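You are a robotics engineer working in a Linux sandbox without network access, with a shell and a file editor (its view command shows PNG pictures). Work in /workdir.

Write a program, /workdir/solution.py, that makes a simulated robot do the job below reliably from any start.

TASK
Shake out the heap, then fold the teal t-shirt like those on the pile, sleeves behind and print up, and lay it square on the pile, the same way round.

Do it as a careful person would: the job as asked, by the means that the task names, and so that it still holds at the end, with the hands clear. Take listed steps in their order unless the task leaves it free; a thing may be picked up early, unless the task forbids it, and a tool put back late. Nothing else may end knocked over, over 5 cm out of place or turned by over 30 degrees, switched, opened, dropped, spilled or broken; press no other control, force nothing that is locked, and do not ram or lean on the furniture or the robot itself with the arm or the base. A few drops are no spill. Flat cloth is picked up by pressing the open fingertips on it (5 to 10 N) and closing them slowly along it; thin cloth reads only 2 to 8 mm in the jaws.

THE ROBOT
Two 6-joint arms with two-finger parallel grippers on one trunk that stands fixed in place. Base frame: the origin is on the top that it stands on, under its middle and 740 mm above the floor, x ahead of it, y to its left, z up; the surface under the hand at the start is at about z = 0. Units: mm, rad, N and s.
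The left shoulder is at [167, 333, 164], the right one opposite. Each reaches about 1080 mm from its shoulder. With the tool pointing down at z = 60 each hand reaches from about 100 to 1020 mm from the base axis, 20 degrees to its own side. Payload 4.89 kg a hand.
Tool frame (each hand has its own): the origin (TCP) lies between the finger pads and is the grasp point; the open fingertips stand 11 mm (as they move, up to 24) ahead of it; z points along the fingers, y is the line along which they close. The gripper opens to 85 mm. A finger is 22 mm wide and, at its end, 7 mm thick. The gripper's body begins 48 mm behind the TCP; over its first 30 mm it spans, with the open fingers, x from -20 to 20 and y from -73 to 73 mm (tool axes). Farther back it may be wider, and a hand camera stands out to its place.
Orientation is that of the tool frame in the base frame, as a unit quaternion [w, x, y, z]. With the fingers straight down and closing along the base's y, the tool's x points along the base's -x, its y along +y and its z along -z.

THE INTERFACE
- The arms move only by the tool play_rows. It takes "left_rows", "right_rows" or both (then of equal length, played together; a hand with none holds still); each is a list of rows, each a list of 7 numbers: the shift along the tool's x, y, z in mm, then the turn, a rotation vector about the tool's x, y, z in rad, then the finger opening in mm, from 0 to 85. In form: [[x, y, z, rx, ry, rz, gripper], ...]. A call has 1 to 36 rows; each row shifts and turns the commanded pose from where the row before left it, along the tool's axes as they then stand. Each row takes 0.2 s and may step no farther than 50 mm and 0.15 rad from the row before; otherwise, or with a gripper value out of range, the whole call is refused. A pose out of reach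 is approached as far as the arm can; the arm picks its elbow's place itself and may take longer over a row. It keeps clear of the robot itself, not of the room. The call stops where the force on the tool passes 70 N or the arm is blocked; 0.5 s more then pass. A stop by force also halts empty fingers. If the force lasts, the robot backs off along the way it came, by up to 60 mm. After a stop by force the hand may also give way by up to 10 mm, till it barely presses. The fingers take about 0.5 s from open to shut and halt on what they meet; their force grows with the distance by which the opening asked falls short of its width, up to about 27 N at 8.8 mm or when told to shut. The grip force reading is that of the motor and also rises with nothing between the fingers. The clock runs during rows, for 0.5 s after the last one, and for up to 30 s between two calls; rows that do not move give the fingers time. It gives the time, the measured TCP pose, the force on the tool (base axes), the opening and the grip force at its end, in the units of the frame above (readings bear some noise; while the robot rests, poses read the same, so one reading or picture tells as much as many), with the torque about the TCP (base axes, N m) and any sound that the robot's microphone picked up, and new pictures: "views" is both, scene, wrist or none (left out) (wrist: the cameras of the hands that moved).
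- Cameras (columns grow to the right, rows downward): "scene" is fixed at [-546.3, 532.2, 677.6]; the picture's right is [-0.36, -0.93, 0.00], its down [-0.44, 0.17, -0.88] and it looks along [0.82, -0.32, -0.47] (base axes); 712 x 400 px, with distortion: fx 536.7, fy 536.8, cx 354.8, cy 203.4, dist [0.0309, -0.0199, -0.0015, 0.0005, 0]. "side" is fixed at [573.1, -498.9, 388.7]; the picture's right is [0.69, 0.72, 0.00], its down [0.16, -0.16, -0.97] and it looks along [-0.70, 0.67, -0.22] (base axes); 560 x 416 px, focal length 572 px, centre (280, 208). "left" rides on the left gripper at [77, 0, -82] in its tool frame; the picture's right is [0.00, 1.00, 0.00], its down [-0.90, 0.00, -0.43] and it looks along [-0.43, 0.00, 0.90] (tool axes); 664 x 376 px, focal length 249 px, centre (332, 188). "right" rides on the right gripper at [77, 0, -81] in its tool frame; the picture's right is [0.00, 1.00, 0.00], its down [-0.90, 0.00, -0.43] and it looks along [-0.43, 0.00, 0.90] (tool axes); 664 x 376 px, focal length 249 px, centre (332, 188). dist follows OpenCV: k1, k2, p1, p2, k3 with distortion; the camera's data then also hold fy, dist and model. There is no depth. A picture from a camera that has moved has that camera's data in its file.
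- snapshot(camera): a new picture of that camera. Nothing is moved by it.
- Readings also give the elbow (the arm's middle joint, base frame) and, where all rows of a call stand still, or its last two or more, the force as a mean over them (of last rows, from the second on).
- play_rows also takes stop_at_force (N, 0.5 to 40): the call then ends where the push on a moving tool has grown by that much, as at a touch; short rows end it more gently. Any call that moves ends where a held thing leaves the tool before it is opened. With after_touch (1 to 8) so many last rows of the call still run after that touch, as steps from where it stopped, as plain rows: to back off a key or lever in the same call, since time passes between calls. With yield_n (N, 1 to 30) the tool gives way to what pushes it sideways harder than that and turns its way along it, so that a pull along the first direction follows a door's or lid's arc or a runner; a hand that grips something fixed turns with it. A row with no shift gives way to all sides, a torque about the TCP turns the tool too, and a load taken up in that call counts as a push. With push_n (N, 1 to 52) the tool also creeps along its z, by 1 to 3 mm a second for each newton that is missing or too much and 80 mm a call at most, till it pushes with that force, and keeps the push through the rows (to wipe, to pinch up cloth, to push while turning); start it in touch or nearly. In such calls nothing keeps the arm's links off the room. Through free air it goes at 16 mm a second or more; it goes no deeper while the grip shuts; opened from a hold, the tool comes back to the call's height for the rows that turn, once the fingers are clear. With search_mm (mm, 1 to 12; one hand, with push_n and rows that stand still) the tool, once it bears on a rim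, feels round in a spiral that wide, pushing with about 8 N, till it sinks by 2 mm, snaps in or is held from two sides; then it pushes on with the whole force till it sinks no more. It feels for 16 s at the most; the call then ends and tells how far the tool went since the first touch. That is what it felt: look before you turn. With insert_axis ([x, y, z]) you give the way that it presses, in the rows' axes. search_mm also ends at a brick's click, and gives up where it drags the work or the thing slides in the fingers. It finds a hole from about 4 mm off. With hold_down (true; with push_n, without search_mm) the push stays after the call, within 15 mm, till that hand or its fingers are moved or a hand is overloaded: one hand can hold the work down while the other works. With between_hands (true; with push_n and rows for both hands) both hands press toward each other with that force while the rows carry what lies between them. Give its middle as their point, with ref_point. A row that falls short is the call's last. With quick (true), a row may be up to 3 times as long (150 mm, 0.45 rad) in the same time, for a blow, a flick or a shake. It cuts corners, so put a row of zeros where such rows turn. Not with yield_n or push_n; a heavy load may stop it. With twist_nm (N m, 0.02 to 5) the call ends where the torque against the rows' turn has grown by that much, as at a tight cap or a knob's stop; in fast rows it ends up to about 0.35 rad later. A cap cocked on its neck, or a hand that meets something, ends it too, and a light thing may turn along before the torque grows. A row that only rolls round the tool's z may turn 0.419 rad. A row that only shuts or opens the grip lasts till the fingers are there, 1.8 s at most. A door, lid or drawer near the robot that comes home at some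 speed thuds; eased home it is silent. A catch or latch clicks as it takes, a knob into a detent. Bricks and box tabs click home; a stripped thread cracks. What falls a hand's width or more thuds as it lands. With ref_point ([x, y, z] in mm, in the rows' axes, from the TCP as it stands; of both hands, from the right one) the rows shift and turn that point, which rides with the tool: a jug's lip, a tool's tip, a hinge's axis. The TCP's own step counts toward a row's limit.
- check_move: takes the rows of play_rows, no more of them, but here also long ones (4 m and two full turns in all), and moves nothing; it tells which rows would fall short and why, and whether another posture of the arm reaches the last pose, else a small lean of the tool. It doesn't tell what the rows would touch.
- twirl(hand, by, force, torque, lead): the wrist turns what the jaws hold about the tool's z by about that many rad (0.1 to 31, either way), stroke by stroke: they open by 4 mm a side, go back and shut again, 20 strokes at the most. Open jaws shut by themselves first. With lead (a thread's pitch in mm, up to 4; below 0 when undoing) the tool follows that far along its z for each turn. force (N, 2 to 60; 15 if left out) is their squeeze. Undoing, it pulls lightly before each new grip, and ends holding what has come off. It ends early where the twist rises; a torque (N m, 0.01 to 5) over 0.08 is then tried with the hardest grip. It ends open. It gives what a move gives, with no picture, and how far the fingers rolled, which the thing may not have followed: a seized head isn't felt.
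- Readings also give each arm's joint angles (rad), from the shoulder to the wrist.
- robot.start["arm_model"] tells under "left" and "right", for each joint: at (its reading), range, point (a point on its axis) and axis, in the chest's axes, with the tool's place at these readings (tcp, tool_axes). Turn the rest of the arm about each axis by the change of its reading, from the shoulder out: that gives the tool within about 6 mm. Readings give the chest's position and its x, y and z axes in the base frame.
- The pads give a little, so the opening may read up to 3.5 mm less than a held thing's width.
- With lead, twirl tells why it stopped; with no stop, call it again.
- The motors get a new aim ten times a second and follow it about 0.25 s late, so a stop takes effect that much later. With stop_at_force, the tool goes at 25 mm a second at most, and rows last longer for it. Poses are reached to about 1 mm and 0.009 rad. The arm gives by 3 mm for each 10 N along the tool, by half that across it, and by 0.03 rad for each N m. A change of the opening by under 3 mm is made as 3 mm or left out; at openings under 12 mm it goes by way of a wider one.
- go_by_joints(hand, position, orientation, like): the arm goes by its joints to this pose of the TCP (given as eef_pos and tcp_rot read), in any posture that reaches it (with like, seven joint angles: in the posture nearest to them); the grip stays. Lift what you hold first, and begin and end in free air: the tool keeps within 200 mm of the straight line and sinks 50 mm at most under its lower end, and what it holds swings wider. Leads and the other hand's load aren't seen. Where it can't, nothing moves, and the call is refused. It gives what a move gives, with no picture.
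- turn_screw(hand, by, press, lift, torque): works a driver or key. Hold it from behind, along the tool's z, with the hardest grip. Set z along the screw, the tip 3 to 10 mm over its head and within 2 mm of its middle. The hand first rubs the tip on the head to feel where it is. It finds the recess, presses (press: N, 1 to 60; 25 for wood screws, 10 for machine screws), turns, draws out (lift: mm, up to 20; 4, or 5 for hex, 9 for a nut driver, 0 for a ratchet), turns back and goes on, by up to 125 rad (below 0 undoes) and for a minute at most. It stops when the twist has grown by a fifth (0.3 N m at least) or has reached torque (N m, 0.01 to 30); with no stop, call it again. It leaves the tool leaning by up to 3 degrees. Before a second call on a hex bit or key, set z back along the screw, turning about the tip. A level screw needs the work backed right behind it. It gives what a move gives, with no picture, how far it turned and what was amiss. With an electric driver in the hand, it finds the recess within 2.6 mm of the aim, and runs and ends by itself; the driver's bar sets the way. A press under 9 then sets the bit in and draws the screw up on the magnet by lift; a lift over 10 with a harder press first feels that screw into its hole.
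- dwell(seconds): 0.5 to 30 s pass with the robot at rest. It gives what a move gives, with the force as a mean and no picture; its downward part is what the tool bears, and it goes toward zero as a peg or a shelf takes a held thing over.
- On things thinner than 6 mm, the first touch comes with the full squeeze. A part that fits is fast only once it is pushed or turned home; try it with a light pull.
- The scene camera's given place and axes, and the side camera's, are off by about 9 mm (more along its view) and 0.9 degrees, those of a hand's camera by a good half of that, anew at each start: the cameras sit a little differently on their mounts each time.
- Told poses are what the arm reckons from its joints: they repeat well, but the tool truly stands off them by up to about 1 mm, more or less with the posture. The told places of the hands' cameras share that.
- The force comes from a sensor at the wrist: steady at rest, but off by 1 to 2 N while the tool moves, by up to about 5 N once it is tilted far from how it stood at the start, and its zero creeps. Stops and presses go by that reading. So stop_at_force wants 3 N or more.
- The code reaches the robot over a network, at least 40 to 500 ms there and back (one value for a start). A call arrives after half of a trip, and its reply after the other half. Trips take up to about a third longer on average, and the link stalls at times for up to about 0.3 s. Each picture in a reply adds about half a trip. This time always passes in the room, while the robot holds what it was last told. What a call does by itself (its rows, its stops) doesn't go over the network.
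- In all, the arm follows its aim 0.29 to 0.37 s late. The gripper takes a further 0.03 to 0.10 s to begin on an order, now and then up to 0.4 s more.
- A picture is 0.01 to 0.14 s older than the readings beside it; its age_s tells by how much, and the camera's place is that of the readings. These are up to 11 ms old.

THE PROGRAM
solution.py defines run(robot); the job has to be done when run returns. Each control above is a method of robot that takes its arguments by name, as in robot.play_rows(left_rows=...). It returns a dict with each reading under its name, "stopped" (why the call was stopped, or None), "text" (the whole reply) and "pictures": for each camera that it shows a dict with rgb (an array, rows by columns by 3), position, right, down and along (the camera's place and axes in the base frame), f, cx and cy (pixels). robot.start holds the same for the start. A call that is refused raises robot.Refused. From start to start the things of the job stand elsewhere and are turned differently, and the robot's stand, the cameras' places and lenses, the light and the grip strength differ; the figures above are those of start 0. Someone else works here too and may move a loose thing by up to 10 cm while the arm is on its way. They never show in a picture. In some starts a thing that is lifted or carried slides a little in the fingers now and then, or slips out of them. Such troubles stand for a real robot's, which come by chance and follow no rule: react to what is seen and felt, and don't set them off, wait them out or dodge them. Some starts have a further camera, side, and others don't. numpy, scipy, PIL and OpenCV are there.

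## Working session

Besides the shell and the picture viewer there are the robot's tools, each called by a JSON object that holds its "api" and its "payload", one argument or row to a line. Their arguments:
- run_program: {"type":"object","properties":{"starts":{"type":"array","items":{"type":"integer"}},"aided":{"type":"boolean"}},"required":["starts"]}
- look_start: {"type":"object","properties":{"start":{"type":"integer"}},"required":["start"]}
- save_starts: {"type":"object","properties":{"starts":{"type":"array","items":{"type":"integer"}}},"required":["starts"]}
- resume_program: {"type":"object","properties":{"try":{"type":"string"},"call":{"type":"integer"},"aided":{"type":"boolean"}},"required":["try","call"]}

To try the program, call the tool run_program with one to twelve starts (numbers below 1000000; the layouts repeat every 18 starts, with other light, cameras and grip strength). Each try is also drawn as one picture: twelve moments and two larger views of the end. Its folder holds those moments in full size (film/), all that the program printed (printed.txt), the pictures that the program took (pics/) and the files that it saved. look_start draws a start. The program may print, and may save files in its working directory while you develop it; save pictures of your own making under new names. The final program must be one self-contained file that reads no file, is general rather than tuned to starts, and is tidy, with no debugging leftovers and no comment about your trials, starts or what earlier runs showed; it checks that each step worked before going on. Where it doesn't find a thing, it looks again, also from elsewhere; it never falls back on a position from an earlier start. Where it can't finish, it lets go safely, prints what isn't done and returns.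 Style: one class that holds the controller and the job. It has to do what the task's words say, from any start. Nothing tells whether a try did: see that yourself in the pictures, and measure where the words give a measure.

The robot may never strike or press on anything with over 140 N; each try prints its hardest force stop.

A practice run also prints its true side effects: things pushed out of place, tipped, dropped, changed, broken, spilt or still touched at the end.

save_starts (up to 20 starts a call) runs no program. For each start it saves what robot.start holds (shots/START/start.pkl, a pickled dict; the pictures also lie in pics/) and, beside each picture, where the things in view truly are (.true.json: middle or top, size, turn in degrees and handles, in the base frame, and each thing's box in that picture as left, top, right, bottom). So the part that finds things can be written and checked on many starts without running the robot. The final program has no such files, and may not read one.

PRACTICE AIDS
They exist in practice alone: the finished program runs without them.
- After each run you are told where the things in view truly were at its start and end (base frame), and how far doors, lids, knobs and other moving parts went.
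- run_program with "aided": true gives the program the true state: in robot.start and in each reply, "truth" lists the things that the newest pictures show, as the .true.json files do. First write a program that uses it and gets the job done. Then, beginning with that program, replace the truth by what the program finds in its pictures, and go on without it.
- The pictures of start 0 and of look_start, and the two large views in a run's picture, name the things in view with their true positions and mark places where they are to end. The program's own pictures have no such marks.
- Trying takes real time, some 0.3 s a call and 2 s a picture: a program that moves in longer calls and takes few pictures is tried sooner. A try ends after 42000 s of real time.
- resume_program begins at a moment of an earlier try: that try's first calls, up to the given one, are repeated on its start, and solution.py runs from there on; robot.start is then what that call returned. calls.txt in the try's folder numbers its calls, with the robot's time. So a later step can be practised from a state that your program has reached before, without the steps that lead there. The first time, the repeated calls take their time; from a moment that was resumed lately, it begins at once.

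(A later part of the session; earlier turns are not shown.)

```bash
cd /workdir; wc -l dev/*.py; cat dev/final.sh dev/build.sh; cat dev/a_arm.py
```

```text
   487 dev/a_arm.py
   330 dev/b_see.py
   131 dev/base.py
   182 dev/c_shirt.py
     9 dev/close.py
   371 dev/core.py
   453 dev/d_job.py
    92 dev/dev.py
    12 dev/e1.py
    13 dev/e2.py
    31 dev/e3.py
    78 dev/e4.py
    28 dev/e5.py
   107 dev/e6.py
    15 dev/e7.py
    20 dev/ends.py
    30 dev/fake.py
    22 dev/flaps.py
    14 dev/hems.py
    21 dev/hooks.py
    33 dev/kin.py
    43 dev/looks.py
    13 dev/mont.py
    23 dev/sh.py
    17 dev/sitelays.py
    11 dev/snap.py
    17 dev/spans.py
    31 dev/stages.py
    21 dev/unf.py
    26 dev/viz.py
    10 dev/x1.py
    10 dev/x2.py
    15 dev/x3.py
    29 dev/x4.py
    34 dev/x5.py
    13 dev/x6.py
    16 dev/x7.py
     7 dev/z_run.py
  2815 total
cd /workdir; cat dev/a_arm.py dev/b_see.py dev/c_shirt.py dev/d_job.py dev/z_run.py > solution.py
cd /workdir; cat dev/a_arm.py dev/b_see.py dev/c_shirt.py dev/d_job.py dev/dev.py dev/$1.py > solution.py
"""Shakes out a heaped t-shirt, folds it and lays it on the pile of folded ones.

A hand's pose is [x, y, z, yaw, lean x, lean y, opening]: the place of the shut fingertips (mm), the turn
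about the vertical and the way the fingers point off straight down (degrees), and the finger opening (mm).
Pictures are spread over a grid on the table, on which all things are found.
"""
import itertools
from contextlib import suppress
from functools import partial
from types import SimpleNamespace

import cv2
import numpy as np
from scipy.optimize import least_squares
from scipy.spatial.transform import Rotation

HANDS = ("left", "right")
SIDE = {"left": 1.0, "right": -1.0}
X, Y, Z, YAW, LEAN_X, LEAN_Y, GRIP = range(7)
LEAN, TURNS = slice(LEAN_X, GRIP), slice(YAW, GRIP)
PATIENCE = 2400.0  # seconds after which no new try at spreading the shirt is begun
TIP = 24.0  # from the tool's origin to the shut fingertips (mm)
BERTH = np.array([-5] * 13 + [0] * 10 + [42] * 7 + [0] * 3)  # extra room that each sphere round an arm wants from the other arm
CELL = 2.0
GRID_X, GRID_Y = np.meshgrid(np.arange(0, 860, CELL), np.arange(-640, 780, CELL), indexing="ij")
# Half of the flat shirt's outline: distance down from the top of the neck, and sideways from the middle (mm).
OUTLINE = np.array([(16, 0), (11, 35), (0, 55), (43, 153), (116, 274), (208, 222), (199, 178), (270, 177), (484, 173), (484, 0)], float)
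NAPE, NECK, SHOULDER, CUFF, ARMPIT, WAIST, HEM, HEM_MIDDLE = 0, 2, 3, 4, 6, 7, 8, 9
LENGTH, WIDTH, LAYER = OUTLINE[HEM, 0], 2 * OUTLINE[HEM, 1], 1.3
CUFF_SPAN = 512.0  # hands that can stretch the shirt this far hold it by both cuffs
PRINT_DEPTH = 171.0  # from the top of the neck to the middle of the print's warm colours


def unit(v):
    v = np.asarray(v, float)
    return v / max(np.linalg.norm(v), 1e-9)


def across(v):
    return np.array([-v[1], v[0]])


def heading(degrees):
    return np.array([np.cos(np.radians(degrees)), np.sin(np.radians(degrees))])


def bearing(v):
    return np.degrees(np.arctan2(v[1], v[0]))


def wrap(angle, near=0.0, period=360.0):
    return (angle - near + period / 2) % period - period / 2 + near


def apart(a, b):
    return np.linalg.norm(np.asarray(a)[..., :2] - np.asarray(b)[..., :2], axis=-1)


class Trouble(Exception):
    """A step did not come out as planned."""


# An outline that makes no sense shows as one of the last two.
MISHAPS = (Trouble, ValueError, IndexError)


class ShirtFolder:
    def __init__(self, robot):
        self.robot = robot
        self.state = robot.start
        self.base = {h: np.array(robot.start["arm_model"][h]["point"][0][:2], float) for h in HANDS}
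        self.grip = {h: min(85.0, self.width(h)) for h in HANDS}
        self.random = np.random.default_rng(0)
        self.mount = {}
        self.wall, self.shelf = 700.0, 690.0
        self.clutter = np.zeros(GRID_X.shape, bool)
        self.free = np.full(GRID_X.shape, 999.0)
        self.clutter_top = 62.0
        self.pile = None
        self.middle = 60.0
        self.site = None
        self.tried_sites = []
        self.gripping = []
        self.held = []
        self.history = []
        self.span = 0.0

    # ------------------------------------------------------------------ the arms' model

    @staticmethod
    def rotations(poses):
        poses = np.atleast_2d(poses)
        zero = np.zeros(len(poses))
        lean = Rotation.from_rotvec(np.radians(np.column_stack([poses[:, LEAN_Y], -poses[:, LEAN_X], zero])))
        spin = Rotation.from_rotvec(np.radians(np.column_stack([zero, zero, poses[:, YAW]])))
        return (lean * spin).as_matrix() @ np.diag([-1.0, 1.0, -1.0])

    @staticmethod
    def retreat(opening):
        """How far the open fingertips stand behind the shut ones."""
        return 57.0 * (1 - np.sqrt(1 - (max(opening / 2 - 5, 0) / 57.0) ** 2))

    def width(self, hand):
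        return self.state[hand + "_grip_width"]

    def force(self, hand):
        return np.array(self.state[hand + "_ft_force"], float)

    def pose(self, hand):
        w, x, y, z = self.state[hand + "_tcp_rot"]
        rot = Rotation.from_quat([x, y, z, w]).as_matrix()
        tip = np.array(self.state[hand + "_eef_pos"], float) + TIP * rot[:, 2]
        lean = unit(rot[:2, 2]) * np.degrees(np.arccos(np.clip(-rot[2, 2], -1, 1)))
        upright = Rotation.from_rotvec(np.radians([-lean[1], lean[0], 0])).as_matrix() @ rot
        joints = np.degrees(self.state[hand + "_joint angles"])
        yaw = wrap(bearing(-upright[:2, 0]), SIDE[hand] * (joints[-1] - joints[0]))
        return np.array([*tip, yaw, *lean, self.grip[hand]])

    def poses(self):
        return {h: self.pose(h) for h in HANDS}

    def skeleton(self, hand, poses):
        """Spheres that wrap the arm at these poses, and how far each pose is from a limit or a thing (mm)."""
        poses = np.atleast_2d(poses)
        side, up = SIDE[hand], np.array([0.0, 0.0, 1.0])
        tx, ty, tz = np.moveaxis(self.rotations(poses), 2, 0)
        tip = poses[:, :3]
        wrist = tip - (242 + TIP) * tz
        foot = np.array([*self.base[hand], 164.0])
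        offset = wrist - foot
        rho = np.hypot(offset[:, 0], offset[:, 1])
        pan = np.arctan2(offset[:, 1], offset[:, 0]) + side * np.arcsin(np.minimum(134 / rho, 1))
        out = np.column_stack([np.cos(pan), np.sin(pan), 0 * pan])
        inward = side * np.cross(out, up)
        link = side * np.cross(inward, tz)
        link /= np.linalg.norm(link, axis=1, keepdims=True)
        knuckle = wrist - 100 * link
        r, h = ((knuckle - foot) * out).sum(1), knuckle[:, 2] - foot[2]
        span = np.hypot(r, h)
        rise = np.arctan2(r, h) - np.arccos(np.clip((425 ** 2 + span ** 2 - 392 ** 2) / (850 * span), -1, 1))
        elbow = foot + 425 * (np.sin(rise)[:, None] * out + np.cos(rise)[:, None] * up)
        cuff, shoulder = knuckle - 127 * inward, foot + 138 * inward
        roll = wrap(np.degrees(np.arctan2((link * ty).sum(1), -(link * tx).sum(1))), np.degrees(pan) - poses[:, YAW])
        half = poses[:, GRIP, None] / 2
        tool = [(tip - 9 * tz + k * (half + 3) * ty, 13) for k in (-1, 1)]
        tool += [(tip - 55 * tz + k * (20 + 0.8 * half) * ty, 21) for k in (-1, 1)]
        tool += [(tip - 80 * tz + k * (16 + 0.7 * half) * ty, 30) for k in (-1, 1)]
        tool += [(tip - 112 * tz + 84 * tx, 34), (tip - 135 * tz + 50 * tx, 22)]
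        tool += [(tip - d * tz, 44) for d in (135, 180, 225, 275)] + [(wrist - 50 * link, 44)]
        fore = [(knuckle - 10 * link, 46), (knuckle - 65 * inward, 44), (cuff, 48)]
        fore += [(cuff + (elbow - cuff) * t, 42 + 14 * t) for t in (0.17, 0.34, 0.5, 0.67, 0.84, 1.0)]
        upper = [(elbow + 70 * inward, 60), (elbow + 145 * inward, 62)]
        upper += [(shoulder + (elbow - foot) * t, 48) for t in (0.17, 0.34, 0.5, 0.67, 0.84)]
        upper += [(shoulder + 10 * inward, 64), (foot + 70 * inward, 62), (foot + 0 * out, 64), (foot - 110 * up + 0 * out, 76)]
        parts = tool + fore + upper
        centres = np.stack([c for c, _ in parts], 1)
        radii = np.array([r for _, r in parts], float)
        n, m = len(tool), len(tool) + len(fore)
        own = np.minimum(self.gap(centres[:, :n + 1], radii[:n + 1], centres[:, m + 2:], (radii + 0.5 * BERTH)[m + 2:]),
                         self.gap(centres[:, :n - 1], radii[:n - 1], centres[:, n + 3:m], radii[n + 3:m]))
        own = np.minimum(own, self.gap(centres[:, 6:8], radii[6:8], centres[:, n + 2:n + 3], radii[n + 2:n + 3]))
        post = np.array([[[-0.08 * z, 0.0, z] for z in range(0, 960, 55)]])
        things = np.hypot(self.lookup(self.free, centres[:, :m]).clip(0), np.maximum(centres[:, :m, 2] - self.clutter_top, 0))
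        margins = [own - 12, 808 - span, span - 165, rho - 175, 3 * (168 - np.abs(roll)),
                   self.gap(centres[:, :m + 2], radii[:m + 2], post, np.full(post.shape[1], 50.0)) - 10,
                   (things - radii[:m]).min(1), (centres[:, 2:m, 2] - radii[2:m]).min(1),
                   self.wall - 8 - (centres[..., 0] + radii).max(1),
                   self.shelf - 8 - (centres[..., 1] + radii).max(1)]
        return centres, radii + BERTH, np.min(margins, 0)

    @staticmethod
    def gap(a, ra, b, rb):
        distance = np.linalg.norm(a[..., :, None, :] - b[..., None, :, :], axis=-1)
        return (distance - ra[:, None] - rb).min((-1, -2))

    def room(self, poses):
        """The room (mm) of the left arm, of the right arm and between the two, at each pair of poses."""
        (a, ra, ma), (b, rb, mb) = (self.skeleton(h, poses[h]) for h in HANDS)
        return np.array(np.broadcast_arrays(ma, mb, self.gap(a, ra, b, rb) - 15))

    def clearance(self, tracks):
        """The least room that the arms have along these waypoints, a tight first one left aside."""
        room = self.room(self.sample(tracks, 28.0, 10.0))
        return (room[:, 1:] - np.minimum(room[:, :1], 0)).min()

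    def ease(self, tracks, others=None, wanted=11.0):
        """These waypoints with the hands turned and leant just as far as it takes to give the arms room."""
        tracks = {h: np.array(t, float) for h, t in tracks.items()}
        still = {h: (others or self.poses())[h] for h in HANDS if h not in tracks}
        scale = np.array([22.0, 11.0, 11.0])
        best = np.zeros((len(tracks), 3))
        for i in range(len(next(iter(tracks.values())))):
            before = best
            off_base = np.array([[0, *unit(self.base[h] - t[i, :2]) * max(270 - apart(t[i], self.base[h]), 0) / 60] for h, t in tracks.items()])
            for spread in (0.0, 1.6, 1.1, 0.7, 0.45, 0.3, 0.18):
                tries = best + spread * self.random.normal(size=(70 if spread else 3, *best.shape))
                tries[:3] = best, 0.5 * best, off_base
                poses = {h: t[i] + np.pad(tries[:, k] * scale, ((0, 0), (3, 1))) for k, (h, t) in enumerate(tracks.items())}
                lack = np.maximum(wanted - self.room({**still, **poses}), 0)
                cost = (lack ** 2).sum(0) / 5 + (tries ** 2 + 0.6 * (tries - before) ** 2).sum((1, 2))
                best = tries[cost.argmin()]
                if cost.min() < 1.5:
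                    break
            for k, track in enumerate(tracks.values()):
                track[i, TURNS] += best[k] * scale
        return {h: list(t) for h, t in tracks.items()}

    # ------------------------------------------------------------------ motion

    def complete(self, tracks, start=None):
        """Both hands' waypoints from where they stand; a hand with none, or with fewer, holds still."""
        count = max(len(t) for t in tracks.values())
        full = {}
        for hand, pose in (start or self.poses()).items():
            track = [pose, *tracks.get(hand, [])]
            full[hand] = np.array(track + track[-1:] * (count + 1 - len(track)), float)
        return full

    @staticmethod
    def sample(tracks, step, turn):
        change = np.array([np.diff(t, axis=0) for t in tracks.values()])
        spin, tilt = np.abs(change[..., YAW]), np.linalg.norm(change[..., LEAN], axis=2)
        swing = np.sqrt(spin ** 2 + tilt ** 2 + 0.8 * spin * tilt)
        length = np.linalg.norm(change[..., :3], axis=2) + TIP * np.radians(tilt + 0.6 * spin)
        counts = np.ceil(np.maximum(length / step, swing / turn).max(0) - 1e-6).clip(1).astype(int)
        times = np.concatenate([[0]] + [i + np.arange(1, n + 1) / n for i, n in enumerate(counts)])
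        return {h: np.column_stack([np.interp(times, np.arange(len(t)), c) for c in t.T]) for h, t in tracks.items()}

    def rows(self, tracks, step, turn):
        rows = {}
        for hand, poses in self.sample(tracks, step, turn).items():
            rot = self.rotations(poses)
            tcp = poses[:, :3] - TIP * rot[:, :, 2]
            shift = np.einsum("nji,nj->ni", rot[:-1], np.diff(tcp, axis=0))
            twist = Rotation.from_matrix(rot[:-1].transpose(0, 2, 1) @ rot[1:]).as_rotvec()
            rows[hand + "_rows"] = np.column_stack([shift, twist, poses[1:, GRIP].clip(0, 85)]).tolist()
        return rows

    def permitted(self, tracks):
        """Whether the robot itself finds these waypoints in reach."""
        full = self.complete(tracks)
        for step in (80, 120, 200, 400):
            rows = self.rows(full, step, step / 4)
            if len(rows["left_rows"]) <= 36:
                break
        try:
            reply = self.robot.check_move(**{k: v[:36] for k, v in rows.items()})
        except self.robot.Refused:
            return True
        return not any("fall short" in key for key in reply)

    def play(self, tracks, step=110.0, turn=20.0, views="none", check=True, **options):
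        """Moves the hands through their waypoints, `step` mm and `turn` degrees a row at most."""
        full = self.complete(tracks)
        if check and self.clearance(full) < -8:
            raise Trouble("no clear way for the arms")
        if step > 48 or turn > 8:
            options["quick"] = True
        rows = self.rows({h: full[h] for h in tracks}, step, turn)
        count = len(next(iter(rows.values())))
        for first in range(0, count, 36):
            part = {k: v[first:first + 36] for k, v in rows.items()}
            self.send(**part, views=views if first + 36 >= count else "none", **options)
            if self.state["stopped"]:
                break
        if self.state["stopped"] and "stop_at_force" not in options:
            raise Trouble(self.state["stopped"])
        if not options.keys() & {"stop_at_force", "push_n"}:
            if any(np.linalg.norm(self.pose(h)[:3] - full[h][-1, :3]) > 25 for h in tracks):
                raise Trouble("a hand fell short")

    def send(self, **call):
        try:
            self.state = self.robot.play_rows(**call)
        except self.robot.Refused as refusal:
            raise Trouble(f"a move was refused: {refusal}") from None
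        self.grip.update({h: call[h + "_rows"][-1][-1] for h in HANDS if h + "_rows" in call})

    @staticmethod
    def vary(pose, shift=(), z=None, grip=None):
        pose = np.array(pose, float)
        pose[:len(shift)] += shift
        if z is not None:
            pose[Z] = z
        if grip is not None:
            pose[GRIP] = grip
        return pose

    def rest(self, hand):
        return np.array([420, 40 + 400 * SIDE[hand], 380, 0, 0, 0, 85.0])

    def route(self, goals, height=150.0, patience=0):
        """A clear way to these poses that crosses the table no lower than `height`, or None."""
        now = self.poses()
        lift = {h: self.vary(now[h], z=max(now[h][Z], 60)) for h in goals}
        rise = {h: self.vary(now[h], z=max(now[h][Z], height)) for h in goals}
        over = {h: self.vary(goals[h], z=max(goals[h][Z], height)) for h in goals}
        home = {h: np.array([450, 30 + 300 * SIDE[h], 300, -20 * SIDE[h], 0, 0, now[h][GRIP]]) for h in goals}

        def detour(start):
            noise = [60, 60, 60, 25, 12, 12, 0] * self.random.normal(size=(len(goals), 7))
            via = {h: start[h] + (home[h] - start[h]) * self.random.random() + n for h, n in zip(goals, noise)}
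            return {h: self.vary(pose, z=max(pose[Z], height)) for h, pose in via.items()}

        def ways():
            for stops in ([rise, over], [rise, home, over], [lift, over], [lift, home, over]):
                for order in [(None,) * 2] + list(itertools.product(goals, repeat=2)):
                    way = [stops[0]]
                    for start, end, first in zip(stops, stops[1:], order):
                        way += [{h: end[h] if first in (None, h) else start[h] for h in goals}, end]
                    yield way + [goals]
            for _ in range(patience):
                yield [lift, detour(rise), detour(over), over, goals]

        refusals = 0
        for way in ways():
            way = [b for a, b in zip([now] + way, way) if any(np.abs(a[h] - b[h]).max() > 0.5 for h in goals)] or [goals]
            tracks = {h: [stop[h] for stop in way] for h in goals}
            if self.clearance(self.complete(tracks)) >= -3:
                if self.permitted(tracks):
                    return tracks
                refusals += 1
                if refusals > 3 + patience / 20:
                    break
        return None

    def travel(self, goals, views="none"):
        """Takes the hands to these poses and lets them come to rest there."""
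        for tries_left in (1, 0):
            way = self.route(goals, 150 if tries_left else 260, patience=600)
            try:
                if way is None:
                    raise Trouble("no clear way for the arms")
                return self.play({h: track + track[-1:] * 2 for h, track in way.items()}, step=130, turn=24, views=views)
            except Trouble:
                if not tries_left:
                    raise

    # ------------------------------------------------------------------ grasping

    @staticmethod
    def corner_spot(corner, depth=16.0, opening=38.0, floor=0.0):
        """A place to gather a corner: the jaws close across it."""
        return SimpleNamespace(point=corner.point - depth * corner.outward, outward=corner.outward, opening=opening, layers=0, floor=floor)

    @staticmethod
    def edge_spot(edge, outward, layers, depth, beyond=7.0, floor=0.0):
        """A place to take all layers of an edge: one finger pins them `depth` inside it, the other sweeps them in."""
        return SimpleNamespace(point=edge - depth * outward, outward=outward, opening=depth + beyond, layers=layers, floor=floor)

    def closing(self, spot, grasp, opening):
        """The pose at this opening on the way to a grasp, with the fingertips touching."""
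        pose = self.vary(grasp, grip=opening)
        sideways = np.radians(np.linalg.norm(grasp[LEAN]))
        pose[Z] = spot.floor + 10 * np.sin(sideways) - self.retreat(opening) * np.cos(sideways)
        if spot.layers:
            gap = max(opening, 2.4 * LAYER * spot.layers - 3)
            tilt = np.arcsin(max(LAYER * spot.layers - 1.5, 0) / (gap + 7))
            pose[:2] += gap / 2 * np.cos(tilt) * spot.outward
            pose[Z] += LAYER * spot.layers - gap / 2 * np.sin(tilt)
            pose[LEAN] -= np.degrees(tilt) * spot.outward
        return pose

    def grasp_options(self, hand, spot):
        """Postures in which this hand can pinch at the spot, the spheres round the arm in each, and their cost."""
        poses, cost = [], []
        pan = bearing(spot.point - self.base[hand]) + 15 * SIDE[hand]
        swings, leans = ((0, 12, -12), (0, 6, -6, 13, -13, 22, -22)) if spot.layers else ((0, 22, -22), (0, 12, -12, 24, -24, 36, -36))
        for flip, swing, lean in itertools.product((0, 180), swings, leans):
            yaw = wrap(bearing(spot.outward) + 90 * bool(spot.layers) + flip + swing, pan)
            poses.append([*(spot.point + 8 * np.sign(lean) * heading(yaw)), 0, yaw, *(lean * heading(yaw)), 0])
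            cost.append((abs(lean) + abs(swing) * 1.2) * (2 if spot.layers else 1) + abs(yaw - pan) / 12)
        starts = np.array([self.closing(spot, np.array(pose), spot.opening) for pose in poses])
        centres, radii, margin = self.skeleton(hand, starts)
        keep = (margin > 0) & (self.skeleton(hand, starts + [0, 0, 60, 0, 0, 0, 0])[2] > 0)
        return np.array(poses)[keep], centres[keep], radii, (np.array(cost) - np.minimum(margin, 24) / 3)[keep]

    def plan_grasp(self, spots, sequel):
        """Picks hands and postures for pinching at the spots so that the moves after it are possible too.

        sequel(shut, spot_of) gives those moves' waypoints from the poses of the shut hands, or None.
        """
        choices = []
        for order in itertools.permutations(HANDS, len(spots)):
            options = [self.grasp_options(h, spot) for h, spot in zip(order, spots)]
            if any(len(option[0]) == 0 for option in options):
                continue
            reach = sum(apart(spot.point, self.base[h]) for h, spot in zip(order, spots)) / 15
            if len(order) == 1:
                choices += [(cost + reach, order, [pose]) for pose, cost in zip(options[0][0], options[0][3])]
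                continue
            (pa, a, ra, ca), (pb, b, rb, cb) = options
            room = self.gap(a[:, None], ra, b[None], rb) - 12
            choices += [(ca[i] + cb[j] + reach - min(room[i, j], 30) / 3, order, [pa[i], pb[j]]) for i, j in np.argwhere(room > 0)]
        if choices and max(self.grip.values()) > 30:
            # The robot checks a move with the fingers as they stand now.
            self.play({h: [self.vary(pose, grip=26)] for h, pose in self.poses().items()}, step=40, turn=8, check=False)
        tried = []
        cramped = any(self.lookup(self.free, spot.point) < 45 and spot.floor < 30 for spot in spots)
        rise = self.clutter_top + 18 if cramped else 22
        for _, order, poses in sorted(choices, key=lambda choice: choice[0]):
            yaws = np.array([pose[YAW] for pose in poses])
            if sum(order == o and np.abs(yaws - y).max() < 90 for o, y in tried) >= 2:
                continue
            tried.append((order, yaws))
            grasps, spot_of = dict(zip(order, poses)), dict(zip(order, spots))
            after = sequel({h: self.closing(spot_of[h], grasps[h], 0) for h in order}, spot_of)
            touch = {h: self.closing(spot_of[h], grasps[h], spot_of[h].opening) for h in order}
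            hover = {h: self.vary(touch[h], (0, 0, rise)) if h in touch else self.rest(h) for h in HANDS}
            after = after and self.ease(after, hover)
            way = after and self.clearance(self.complete(after, hover)) > -3 and self.route(hover, patience=40)
            if way and self.permitted({h: way[h] + ([touch[h], *after[h]] if h in touch else []) for h in HANDS}):
                return SimpleNamespace(grasps=grasps, spot_of=spot_of, way=way, tracks=after)
        return None

    def touch_down(self, goals, force):
        """Lowers the hands towards these poses, each till it presses with this force."""
        high = list(goals)
        for _ in range(2):
            self.play({h: [goals[h]] for h in high}, step=5.5, turn=8, check=False, stop_at_force=force)
            high = [h for h in goals if self.pose(h)[Z] > goals[h][Z] + 4 and self.force(h)[Z] < force / 3]
            if not high:
                break

    def pinch(self, plan, press=7.0):
        """Sets the open fingertips down on the planned spots and closes them along the cloth."""
        self.play(plan.way, step=130, turn=24)
        strokes = {h: np.array([self.closing(spot, plan.grasps[h], spot.opening * part) for part in (1, 1, 0.8, 0.6, 0.4, 0.2, 0, 0)])
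                   for h, spot in plan.spot_of.items()}
        self.touch_down({h: self.vary(stroke[0], (0, 0, -1)) for h, stroke in strokes.items()}, 6)
        for hand, stroke in strokes.items():
            above = self.pose(hand)[Z] - stroke[0, Z]
            if above > 22:
                raise Trouble("something lies under the fingers")
            stroke[:, Z] += above
            stroke[::2, :2] += 1.3 * heading(stroke[0, YAW])
        self.play({h: list(stroke) for h, stroke in strokes.items()}, step=40, turn=8, check=False, push_n=press)
        self.gripping = [h for h, spot in plan.spot_of.items() if spot.layers != 1]
        self.check_hold()

    def check_hold(self):
        """Makes sure that what was last pinched is still there; a single layer is too thin to be felt."""
        if any(self.width(h) < 0.8 for h in self.gripping):
            raise Trouble("the fingers hold no cloth")

    def release(self, wipes, gap=26.0):
        """Opens the fingers, draws each hand off along its wipe, which smooths the pinched bit, and lifts it.

        Where there is no room for the wipe, it is left out or goes the other way.
        """
        choices = [{}, {}, {}]
        for (tracks, share), (hand, wipe) in itertools.product(zip(choices, (1, 0, -1)), wipes.items()):
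            now = self.vary(self.pose(hand), grip=self.width(hand) + gap)
            rise = gap / 2 * abs(np.radians(now[LEAN]) @ across(heading(now[YAW])))
            tracks[hand] = [self.vary(now, (*wipe * share * part, rise + z)) for part, z in ((0.3, 0), (0.6, 1), (0.8, 3), (1, 12), (1, 45))]
        choices.insert(1, self.ease(choices[0], wanted=2))
        self.play(max(choices, key=lambda tracks: min(self.clearance(self.complete(tracks)), -3)), step=45, turn=8, check=False)

    def trail(self, hand, yaw):
        """Waypoints that raise what one hand holds and draw it out across the middle of the table."""
        side = SIDE[hand]
        return [[430, self.middle - 130 * side, 570, yaw, 20, -20 * side, 0], [470, self.middle - 230 * side, 540, yaw, 20, -25 * side, 0],
                [520, self.middle + 150 * side, 70, yaw, 0, 0, 0], [530, self.middle + 200 * side, 22, yaw, 0, 0, 0]]

    def set_down(self):
        """Brings cloth that hangs from the hands down onto the middle of the table."""
        now = self.poses()
        holding = [h for h in HANDS if self.grip[h] < 10 and self.width(h) > 0.8 and now[h][Z] > 140]
        choices = [{h: [self.vary(now[h], z=110)] for h in holding}] * bool(holding)
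        if len(holding) == 1:
            choices.insert(0, {h: self.trail(h, now[h][YAW]) if h in holding else [self.rest(h)] * 4 for h in HANDS})
        for tracks in map(self.ease, choices):
            if self.clearance(self.complete(tracks)) > -5 and self.permitted(tracks):
                return self.play(tracks, step=70)

    def let_go(self):
        """Lowers whatever is held, opens the hands and lifts them clear."""
        with suppress(Trouble):
            self.set_down()
        shut = {h: [self.vary(pose, (0, 0, z), grip=grip) for z, grip in ((8, 0), (11, 40), (14, 40))]
                for h, pose in self.poses().items() if pose[GRIP] < 10}
        if shut:
            with suppress(Trouble):
                self.play(shut, step=40, turn=8, check=False)
        with suppress(Trouble):
            back = {h: self.rotations(pose)[0, :, Z] * min(pose[Z] - 160, 0) for h, pose in self.poses().items()}
            self.play(self.ease({h: [self.vary(self.pose(h), back[h])] for h in HANDS}), step=45, turn=8, check=False)
```

```bash
cd /workdir; cat dev/b_see.py
```

```text
    # ------------------------------------------------------------------ cameras

    def picture(self, hand):
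        """The hand camera's newest picture, with its place corrected for the way it sits on its mount."""
        raw = self.state["pictures"][hand]
        axes = np.column_stack([raw["right"], raw["down"], raw["along"]])
        return SimpleNamespace(hand=hand, rgb=raw["rgb"], f=raw["f"], centre=np.array([raw["cx"], raw["cy"]]),
                               place=np.array(raw["position"], float) + axes @ self.mount[hand][:3],
                               axes=axes @ Rotation.from_rotvec(self.mount[hand][3:]).as_matrix(),
                               shoulders=[self.skeleton(h, pose)[0][0, [-4, -2]] for h, pose in self.poses().items()])

    def photograph(self, goals):
        """Moves the open hands to these poses, or as near as there is room, and takes their pictures."""
        goals = self.ease({h: [[*goals[h], 85.0] if h in goals else self.rest(h)] for h in HANDS})
        self.travel({h: goals[h][0] for h in HANDS}, views="wrist")
        for hand in HANDS:
            if hand not in self.state["pictures"]:
                self.state["pictures"][hand] = self.robot.snapshot(camera=hand)["pictures"][hand]
        return {h: self.picture(h) for h in HANDS}

    @staticmethod
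    def past_fingers(u, v):
        """Whether these directions of a hand camera pass its open fingers."""
        return (v < 0.12) | ((np.abs(u) < 0.26) & (v < 0.6)) | (v < 0.12 + 0.6 * (np.abs(u) - 0.64))

    def features(self, picture):
        grey = cv2.cvtColor(picture.rgb, cv2.COLOR_RGB2GRAY).astype(np.float32)
        grey = (255 * np.sqrt(grey / np.percentile(grey, 97)).clip(0, 1)).astype(np.uint8)
        points, marks = cv2.SIFT_create(0, 4, 0.012, 12, 1.4, True).detectAndCompute(grey, None)
        uv = (np.array([p.pt for p in points]) + 0.5 - picture.centre) / picture.f
        keep = self.past_fingers(uv[:, 0], uv[:, 1] + 0.03)
        rays = np.column_stack([uv, np.ones(len(uv))])[keep]
        return SimpleNamespace(rays=rays / np.linalg.norm(rays, axis=1, keepdims=True),
                               marks=np.sqrt(marks / marks.sum(1, keepdims=True))[keep],
                               sizes=np.array([p.size for p in points])[keep])

    @staticmethod
    def meeting(a, ray_a, b, ray_b):
        """By what angle two rays miss each other, how far along each they come closest, and their angle's sine."""
        normal = np.cross(ray_a, ray_b)
        sine = np.maximum(np.linalg.norm(normal, axis=-1), 1e-6)
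        far_a, far_b = ((np.cross(b - a, ray) * normal).sum(-1) / sine ** 2 for ray in (ray_b, ray_a))
        return ((b - a) * normal).sum(-1) / sine / np.maximum(np.hypot(far_a, far_b), 1), far_a, far_b, sine

    def pair_up(self, first, second, a, b):
        """The pairs of features of two pictures that look alike and can be the same spot on or near the table."""
        unlike = np.sqrt(np.maximum(2 - 2 * a.marks @ b.marks.T, 0))
        p, q = np.nonzero(unlike < 0.53)
        ray_a, ray_b = a.rays[p] @ first.axes.T, b.rays[q] @ second.axes.T
        miss, far_a, far_b, sine = self.meeting(first.place, ray_a, second.place, ray_b)
        point = first.place + far_a[:, None] * ray_a
        likely = (np.abs(miss) < 0.04) & (np.minimum(far_a, far_b) > 100) & (np.maximum(far_a, far_b) < 1100)
        likely &= (sine > 0.15) & (point[:, Z] > -40) & ((point[:, Z] < 170) | (point[:, Y] > self.shelf))
        likely &= np.minimum(*(apart(point, self.base[h]) for h in HANDS)) > 130
        likely &= np.abs(np.log(np.abs(a.sizes[p] * far_a / (b.sizes[q] * far_b + 1e-9)) + 1e-9)) < 0.43
        unlike[p[~likely], q[~likely]] = 2
        best, two = unlike.argmin(1), np.partition(unlike, 1, axis=1)
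        sure = (unlike.argmin(0)[best] == np.arange(len(best))) & (two[:, 0] < np.minimum(0.42, 0.8 * two[:, 1]))
        return zip(np.flatnonzero(sure), best[sure])

    def calibrate(self, pictures):
        """Finds how the hand cameras sit on their mounts, from the marks that several pictures share."""
        found, matches = [self.features(p) for p in pictures], []
        for (i, a), (j, b) in itertools.combinations(enumerate(found), 2):
            matches += [(i, j, *a.rays[p], *b.rays[q], np.hypot(a.sizes[p], b.sizes[q])) for p, q in self.pair_up(pictures[i], pictures[j], a, b)]
        if len(matches) < 60:
            return
        matches = np.array(matches)
        i, j = matches[:, :2].T.astype(int)
        places, axes = np.array([p.place for p in pictures]), np.array([p.axes for p in pictures])
        owner, usual = [HANDS.index(p.hand) for p in pictures], np.array([4.5] * 3 + [0.008] * 3)

        def misses(guess):
            mount = (guess.reshape(2, 6) * usual)[owner]
            turned = axes @ Rotation.from_rotvec(mount[:, 3:]).as_matrix()
            moved = places + np.einsum("nij,nj->ni", axes, mount[:, :3])
            miss = self.meeting(moved[i], np.einsum("nij,nj->ni", turned[i], matches[:, 2:5]),
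                                moved[j], np.einsum("nij,nj->ni", turned[j], matches[:, 5:8]))[0]
            return miss / np.hypot(0.0012, 0.00018 * matches[:, 8])

        guess = np.zeros(12)
        for tolerance in np.geomspace(18, 2, 12):
            weights = 1 / (1 + (misses(guess) / tolerance) ** 2)
            guess = least_squares(lambda g: np.r_[misses(g) * weights, g], guess, max_nfev=5).x
        self.mount = dict(zip(HANDS, guess.reshape(2, 6) * usual))
        for picture in pictures:
            picture.place = picture.place + picture.axes @ self.mount[picture.hand][:3]
            picture.axes = picture.axes @ Rotation.from_rotvec(self.mount[picture.hand][3:]).as_matrix()

    def plan_view(self, picture, z):
        """The picture spread over the grid at height z, white-balanced on the table, and where it is valid."""
        local = (np.stack([GRID_X, GRID_Y, np.full_like(GRID_X, z)], -1) - picture.place) @ picture.axes
        uv = local[..., :2] / np.maximum(local[..., 2:], 1.0)
        pixel = (picture.centre + picture.f * uv - 0.5).astype(np.float32)
        valid = (pixel > 0).all(-1) & (pixel < np.array(picture.rgb.shape[1::-1]) - 1).all(-1)
        valid &= self.past_fingers(uv[..., 0], uv[..., 1])
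        smooth = cv2.GaussianBlur(picture.rgb.astype(np.float32), (0, 0), 0.6)
        view = cv2.remap(smooth, pixel.clip(-9, 9999), None, cv2.INTER_LINEAR, borderMode=cv2.BORDER_REPLICATE)
        sample = view[valid & (GRID_X > 100) & (GRID_X < 720) & (np.abs(GRID_Y) < 470)][::7]
        grey = sample[np.ptp(sample, axis=1) < 0.3 * sample.max(1)]
        return view / np.maximum(np.median(grey if len(grey) > 200 else sample, axis=0), 1), valid

    @staticmethod
    def colours(view):
        """How teal and how warm (the print's orange and yellow) each cell is, from 0 to 1."""
        r, g, b = np.moveaxis(view, -1, 0)
        teal = np.clip((g - r) / (g + r + 0.06) / 0.27, 0, 1) * (b < 1.16 * g + 0.02)
        warm = np.clip(((r - b) / (r + b + 0.06) - 0.1) / 0.3, 0, 1) * (r > 0.55)
        return teal, warm

    def hidden(self, picture, z):
        """The cells at height z that the pile and the arms' shoulders hide in this picture."""
        ball = 76 * np.array([unit(way) for way in itertools.product((-1, 0, 1), repeat=3)])
        solids = [np.vstack([end + ball for end in shoulder]) for shoulder in picture.shoulders]
        solids.append(np.array([(*corner, top) for corner in self.box(self.pile, 14) for top in (z, self.pile.top)]))
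        eye = picture.place
        return np.any([self.filled(eye + (solid - eye) * (eye[Z] - z) / (eye[Z] - solid[:, Z:])) for solid in solids], 0)

    def merge(self, pictures, z=2.0, skip_hidden=False):
        """What these pictures together show at height z: cloth, the print's warm colours, and the colour of each cell."""
        total, layers = 0, 0
        for picture in pictures:
            view, valid = self.plan_view(picture, z)
            if skip_hidden:
                valid &= ~self.hidden(picture, z)
            teal, warm = self.colours(view)
            weight = valid / (apart(np.stack([GRID_X, GRID_Y], -1), picture.place) ** 2 + 250.0 ** 2) ** 2 * 1e11
            total, layers = total + weight, layers + np.dstack([np.maximum(teal, warm), warm, view]) * weight[..., None]
        mean = layers / np.maximum(total, 1e-9)[..., None]
        table = (GRID_X > 20) & (GRID_X < self.wall) & (GRID_Y < 590) & (GRID_Y > -580)
        return SimpleNamespace(cloth=(mean[..., 0] > 0.55) & table, warm=(mean[..., 1] > 0.4) & table, seen=total > 0, colour=mean[..., 2:])

    # ------------------------------------------------------------------ shapes on the grid

    @staticmethod
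    def index(points):
        return np.round((np.asarray(points)[..., :2] - [GRID_X[0, 0], GRID_Y[0, 0]]) / CELL).astype(int)

    def lookup(self, grid, points):
        index = self.index(points).clip(0, np.array(grid.shape) - 1)
        return grid[index[..., 0], index[..., 1]]

    def filled(self, points):
        hull = cv2.convexHull(self.index(points)[:, ::-1].astype(np.int32))
        return cv2.fillConvexPoly(np.zeros(GRID_X.shape, np.uint8), hull, 1) > 0

    @staticmethod
    def box(shape, margin=0.0):
        return np.array([shape.centre + i * (shape.length / 2 + margin) * shape.axis + j * (shape.width / 2 + margin) * across(shape.axis)
                         for i, j in ((1, 1), (1, -1), (-1, -1), (-1, 1))])

    @staticmethod
    def blobs(mask, least=4000.0):
        mask = cv2.morphologyEx(mask.astype(np.uint8), cv2.MORPH_OPEN, cv2.getStructuringElement(cv2.MORPH_CROSS, (3, 3)))
        mask = cv2.morphologyEx(mask, cv2.MORPH_CLOSE, np.ones((3, 3), np.uint8))
        contours = cv2.findContours(mask, cv2.RETR_EXTERNAL, cv2.CHAIN_APPROX_NONE)[0]
        found = [cv2.drawContours(np.zeros_like(mask), [c], 0, 1, -1) > 0 for c in contours if cv2.contourArea(c) * CELL ** 2 > least]
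        return sorted(found, key=lambda blob: -blob.sum())

    @staticmethod
    def cells(mask):
        return np.column_stack([GRID_X[mask], GRID_Y[mask]])

    @staticmethod
    def distance(mask):
        """How far each cell is from the mask (mm)."""
        return CELL * np.minimum(cv2.distanceTransform((~mask).astype(np.uint8), cv2.DIST_L2, 5), 999)

    @staticmethod
    def outline(mask):
        contours = cv2.findContours(mask.astype(np.uint8), cv2.RETR_EXTERNAL, cv2.CHAIN_APPROX_NONE)[0]
        return max(contours, key=len)[:, 0, ::-1] * CELL + [GRID_X[0, 0], GRID_Y[0, 0]]

    def corners(self, mask, radius=36.0):
        """The outline's jutting points, each with its outward direction and the share of cloth round it."""
        rim, inside = self.outline(mask), self.cells(mask)
        disc = cv2.getStructuringElement(cv2.MORPH_ELLIPSE, (2 * int(radius / CELL) + 1,) * 2).astype(np.float32)
        share = self.lookup(cv2.filter2D(mask.astype(np.float32), -1, disc / disc.sum()), rim)
        found = []
        for i in np.argsort(share):
            if share[i] < 0.44 and all(apart(rim[i], corner.point) > 45 for corner in found):
                outward = unit(rim[i] - inside[apart(inside, rim[i]) < 45].mean(0))
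                found.append(SimpleNamespace(point=rim[i], outward=outward, share=share[i]))
        return found

    def rectangle(self, mask, towards):
        """The rectangle that the mask fills, with its axis as near to `towards` as it goes."""
        points = self.cells(mask)
        angle = wrap(cv2.minAreaRect(points.astype(np.float32))[2], bearing(towards), 90)
        axis = heading(angle)
        (back, front), (right, left) = (np.percentile(points @ way, (1.5, 98.5)) for way in (axis, across(axis)))
        length, width = (front - back) / 0.97, (left - right) / 0.97
        return SimpleNamespace(centre=axis * (back + front) / 2 + across(axis) * (left + right) / 2, axis=axis,
                               length=length, width=width, fill=len(points) * CELL ** 2 / (length * width))

    # ------------------------------------------------------------------ the workplace

    def survey(self):
        """Looks over the table from several sides: sets the cameras right and finds the wall, the pile and other things."""
        stations = [((380, 280, 490, 0, -20, 0), (380, -150, 490, 0, -20, 0)),
                    ((330, 330, 330, -80, 0, 0), (430, -60, 300, -100, 0, 0)),
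                    ((480, 200, 400, -165, 10, 0), (480, -220, 330, -150, 0, 0)),
                    ((430, 160, 260, -100, 0, 15), (360, -280, 400, 60, 0, 0)),
                    ((400, 200, 330, 80, 0, 0), (520, -130, 300, 165, 0, 0)),
                    ((450, 300, 490, 0, -9, 0), (450, -200, 490, 0, -9, 0))]
        self.mount = {h: np.zeros(6) for h in HANDS}
        views = [self.photograph(dict(zip(HANDS, station))) for station in stations]
        self.calibrate([picture for view in views for picture in view.values()])
        self.wall = self.find_wall(views[-1].values())
        self.measure_clutter(self.find_clutter(views[-1]["left"]))
        self.find_pile([views[0], views[-1]])
        self.map_table()
        self.choose_site()

    def find_wall(self, pictures):
        """Where the table ends ahead: the nearest line across it at which the colour changes."""
        changes = []
        for picture in pictures:
            view, valid = self.plan_view(picture, 0.0)
            strip = np.abs(GRID_Y[0] - picture.place[Y]) < 140
            shade = np.median(np.log(view[:, strip] + 0.02), axis=1)
            step = np.abs(shade[6:] - shade[:-6]).sum(1) + 4 * np.abs((shade[6:] - shade[:-6]) @ [1, 0, -1])
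            changes.append(step * valid[3:-3, strip].all(1))
        change = np.min(changes, 0) * (GRID_X[3:-3, 0] > 640)
        return GRID_X[3 + np.argmax(change > 0.6 * change.max()), 0] if change.max() > 0.12 else 730.0

    def find_clutter(self, picture):
        """The part of the table that is taken: on its left side, from the first edge outward that is too sharp for a shadow's."""
        view, valid = self.plan_view(picture, 55.0)
        shade = np.log(view.mean(-1) + 0.25).astype(np.float32)
        slope = np.hypot(*np.gradient(cv2.GaussianBlur(shade, (0, 0), 1.3) - cv2.GaussianBlur(shade, (0, 0), 4)))
        teal = cv2.blur(np.maximum(*self.colours(view)).astype(np.float32), (5, 5))
        cloth = self.distance((teal > 0.4) & (GRID_Y < 600)) < 30
        edges = (slope > 0.013) & (self.distance(~valid) > 12) & ~cloth & (GRID_Y > 150) & (GRID_X < self.wall - 70)
        _, labels, stats, _ = cv2.connectedComponentsWithStats(edges.astype(np.uint8))
        edges &= stats[:, 2:4].max(1)[labels] * CELL > 70
        taken = np.maximum.accumulate(edges | (GRID_Y > 600), axis=1)
        nearest = np.argmax(valid.any(1)) + 14
        taken[:nearest] = taken[nearest]
        return cv2.morphologyEx(taken.astype(np.uint8), cv2.MORPH_CLOSE, np.ones((61, 1), np.uint8)) > 0

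    def measure_clutter(self, rough):
        """Measures what stands on the table's left side from right above its edge."""
        edge = GRID_Y[rough & (GRID_X > 250)].min()
        picture = self.photograph({"left": (440, min(edge + 30, 500), 490, 0, -9, 0)})["left"]
        self.clutter = (self.find_clutter(picture) & (self.distance(rough) < 14)) | (self.distance(~rough) > 22)

    def find_pile(self, views):
        """Finds the squarest printed block of cloth in these pairs of pictures, and measures it from above."""
        best, choice = 0.0, None
        for view in views:
            plan = self.merge([view["right"]], 60.0)
            for blob in self.blobs(plan.cloth, 25000):
                score = self.rectangle(blob, (1, 0)).fill + 0.2 * ((plan.warm & blob).sum() > 250)
                if score > best + 0.03:
                    best, choice = score, self.cells(blob).mean(0)
        if choice is None or not self.measure_pile(choice):
            raise Trouble("the pile can't be made out")

    def view_block(self, near):
        """The printed block of cloth near this place, measured from above, or None if no print shows there."""
        pictures = self.photograph({"right": (near[X] + 115, near[Y], 420, 0, -18, 0),
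                                    "left": (near[X] + 115, near[Y] + 330, 420, 0, -18, -14)})
        close, rays = self.distance(self.filled(np.array([near]))) < 250, []
        for picture in pictures.values():
            plan = self.merge([picture], 60.0)
            blob = max(self.blobs(plan.cloth & close) or [close], key=lambda b: (b & (self.distance(~close) > 150)).sum())
            if (plan.warm & blob).sum() < 150:
                return None
            rays += [picture.place, unit(np.array([*self.cells(plan.warm & blob).mean(0), 60.0]) - picture.place)]
        mark = rays[0] + self.meeting(*rays)[1] * rays[1]
        plan = self.merge([pictures["right"]], mark[Z] - 8)
        blob = min(self.blobs(plan.cloth) or [close], key=lambda b: self.lookup(self.distance(b), mark))
        block = self.rectangle(blob, self.cells(blob).mean(0) - mark[:2])
        block.top, block.mark, block.cells, block.printed = mark[Z], mark[:2], self.cells(blob), (plan.warm & blob).sum()
        return block

    def measure_pile(self, near):
        """Measures the pile from above; returns whether it showed as a clean block with nothing new on top."""
        for _ in range(3):
            pile = self.view_block(near)
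            if pile and apart(pile.centre, near) < 45:
                was = self.pile or pile
                if pile.fill > 0.85 and max(pile.top - was.top, pile.length - was.length, pile.width - was.width) < 10:
                    self.pile, self.clutter_top = pile, max(pile.top, 60.0)
                    return True
            near = pile.centre if pile else near + self.random.normal(0, 30, 2)
        return False

    def follow_things(self, pictures):
        """Measures the pile and the other things anew if the pictures show that they have been moved."""
        rough, plan = self.find_clutter(pictures["left"]), self.merge([pictures["right"]], self.pile.top)
        if (rough & (self.free > 25) & (GRID_X > 250)).sum() * CELL ** 2 > 2000:
            self.measure_clutter(rough)
        if self.lookup(plan.seen & (self.distance(plan.cloth) > 6), self.box(self.pile, -16)).any():
            self.measure_pile(self.pile.centre)
        self.map_table()

    def map_table(self):
        """Notes how far each place is from the other things, and the line along which the table is freest."""
        taken = self.clutter | self.filled(self.box(self.pile, 8))
        self.free = self.distance(taken) - self.distance(~taken) - 5
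        first, last = self.index((300, self.pile.centre[Y])), self.index((600, 0))
        self.middle = self.pile.centre[Y] + CELL * np.argmax(self.free[first[X]:last[X], first[Y]:].min(0))

    def choose_site(self):
        """Picks where to fold the shirt: lengthwise, clear of other things, in reach, and not where it has often failed."""
        x, y, angle = (a.ravel() for a in np.meshgrid(np.arange(130, 270, 8), np.arange(-60, 300, 4), np.arange(-32, 33, 2)))
        down = heading(angle).T

        def place(u, v):
            return np.column_stack([x, y]) + u * down + v * across(down.T).T

        def lack(need, have):
            return np.maximum(need - have, 0) ** 2

        tries = sum(apart(place(0, 0), site.top) + apart(place(LENGTH, 0), self.world(site, (LENGTH, 0))) < 80 for site in self.tried_sites)
        cost = tries ** 3 + 0.6 * np.abs(angle) + lack(230, x) / 300 + lack(100, self.lookup(self.free, place(LENGTH / 2, 0)))
        for hand, other in (HANDS, HANDS[::-1]):
            side = SIDE[hand]
            rim = [*self.pattern([(side, NECK, HEM)])[0], complex(LENGTH + 40, side * WIDTH / 2)]
            nearest = np.min([self.lookup(self.free, place(point.real, point.imag)) for point in rim], 0)
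            cuff, hem = place(130, 266 * side), place(460, side * WIDTH / 2)
            lane = np.min([self.lookup(self.free, place(u, 262 * side)) for u in range(130, 260, 12)], 0)
            cost += lack(15, nearest) / 2 + lack(50, nearest) / 150 + np.minimum(lack(37, lane) / 25, 40)
            cost += np.minimum(lack(43, self.lookup(self.free, cuff)) / 20, 15) + np.minimum(lack(58, self.lookup(self.free, hem)) / 70, 20)
            cost += (lack(35, self.wall - place(LENGTH + 32, 262 * side)[:, X]) + lack(82, self.wall - place(LENGTH, 75 * side)[:, X])) / 15
            cost += lack(apart(hem, self.base[other]), 890) / 100 + lack(270, apart(cuff, self.base[hand])) / 100
        self.site = SimpleNamespace(top=place(0, 0)[cost.argmin()], down=down[cost.argmin()])
```

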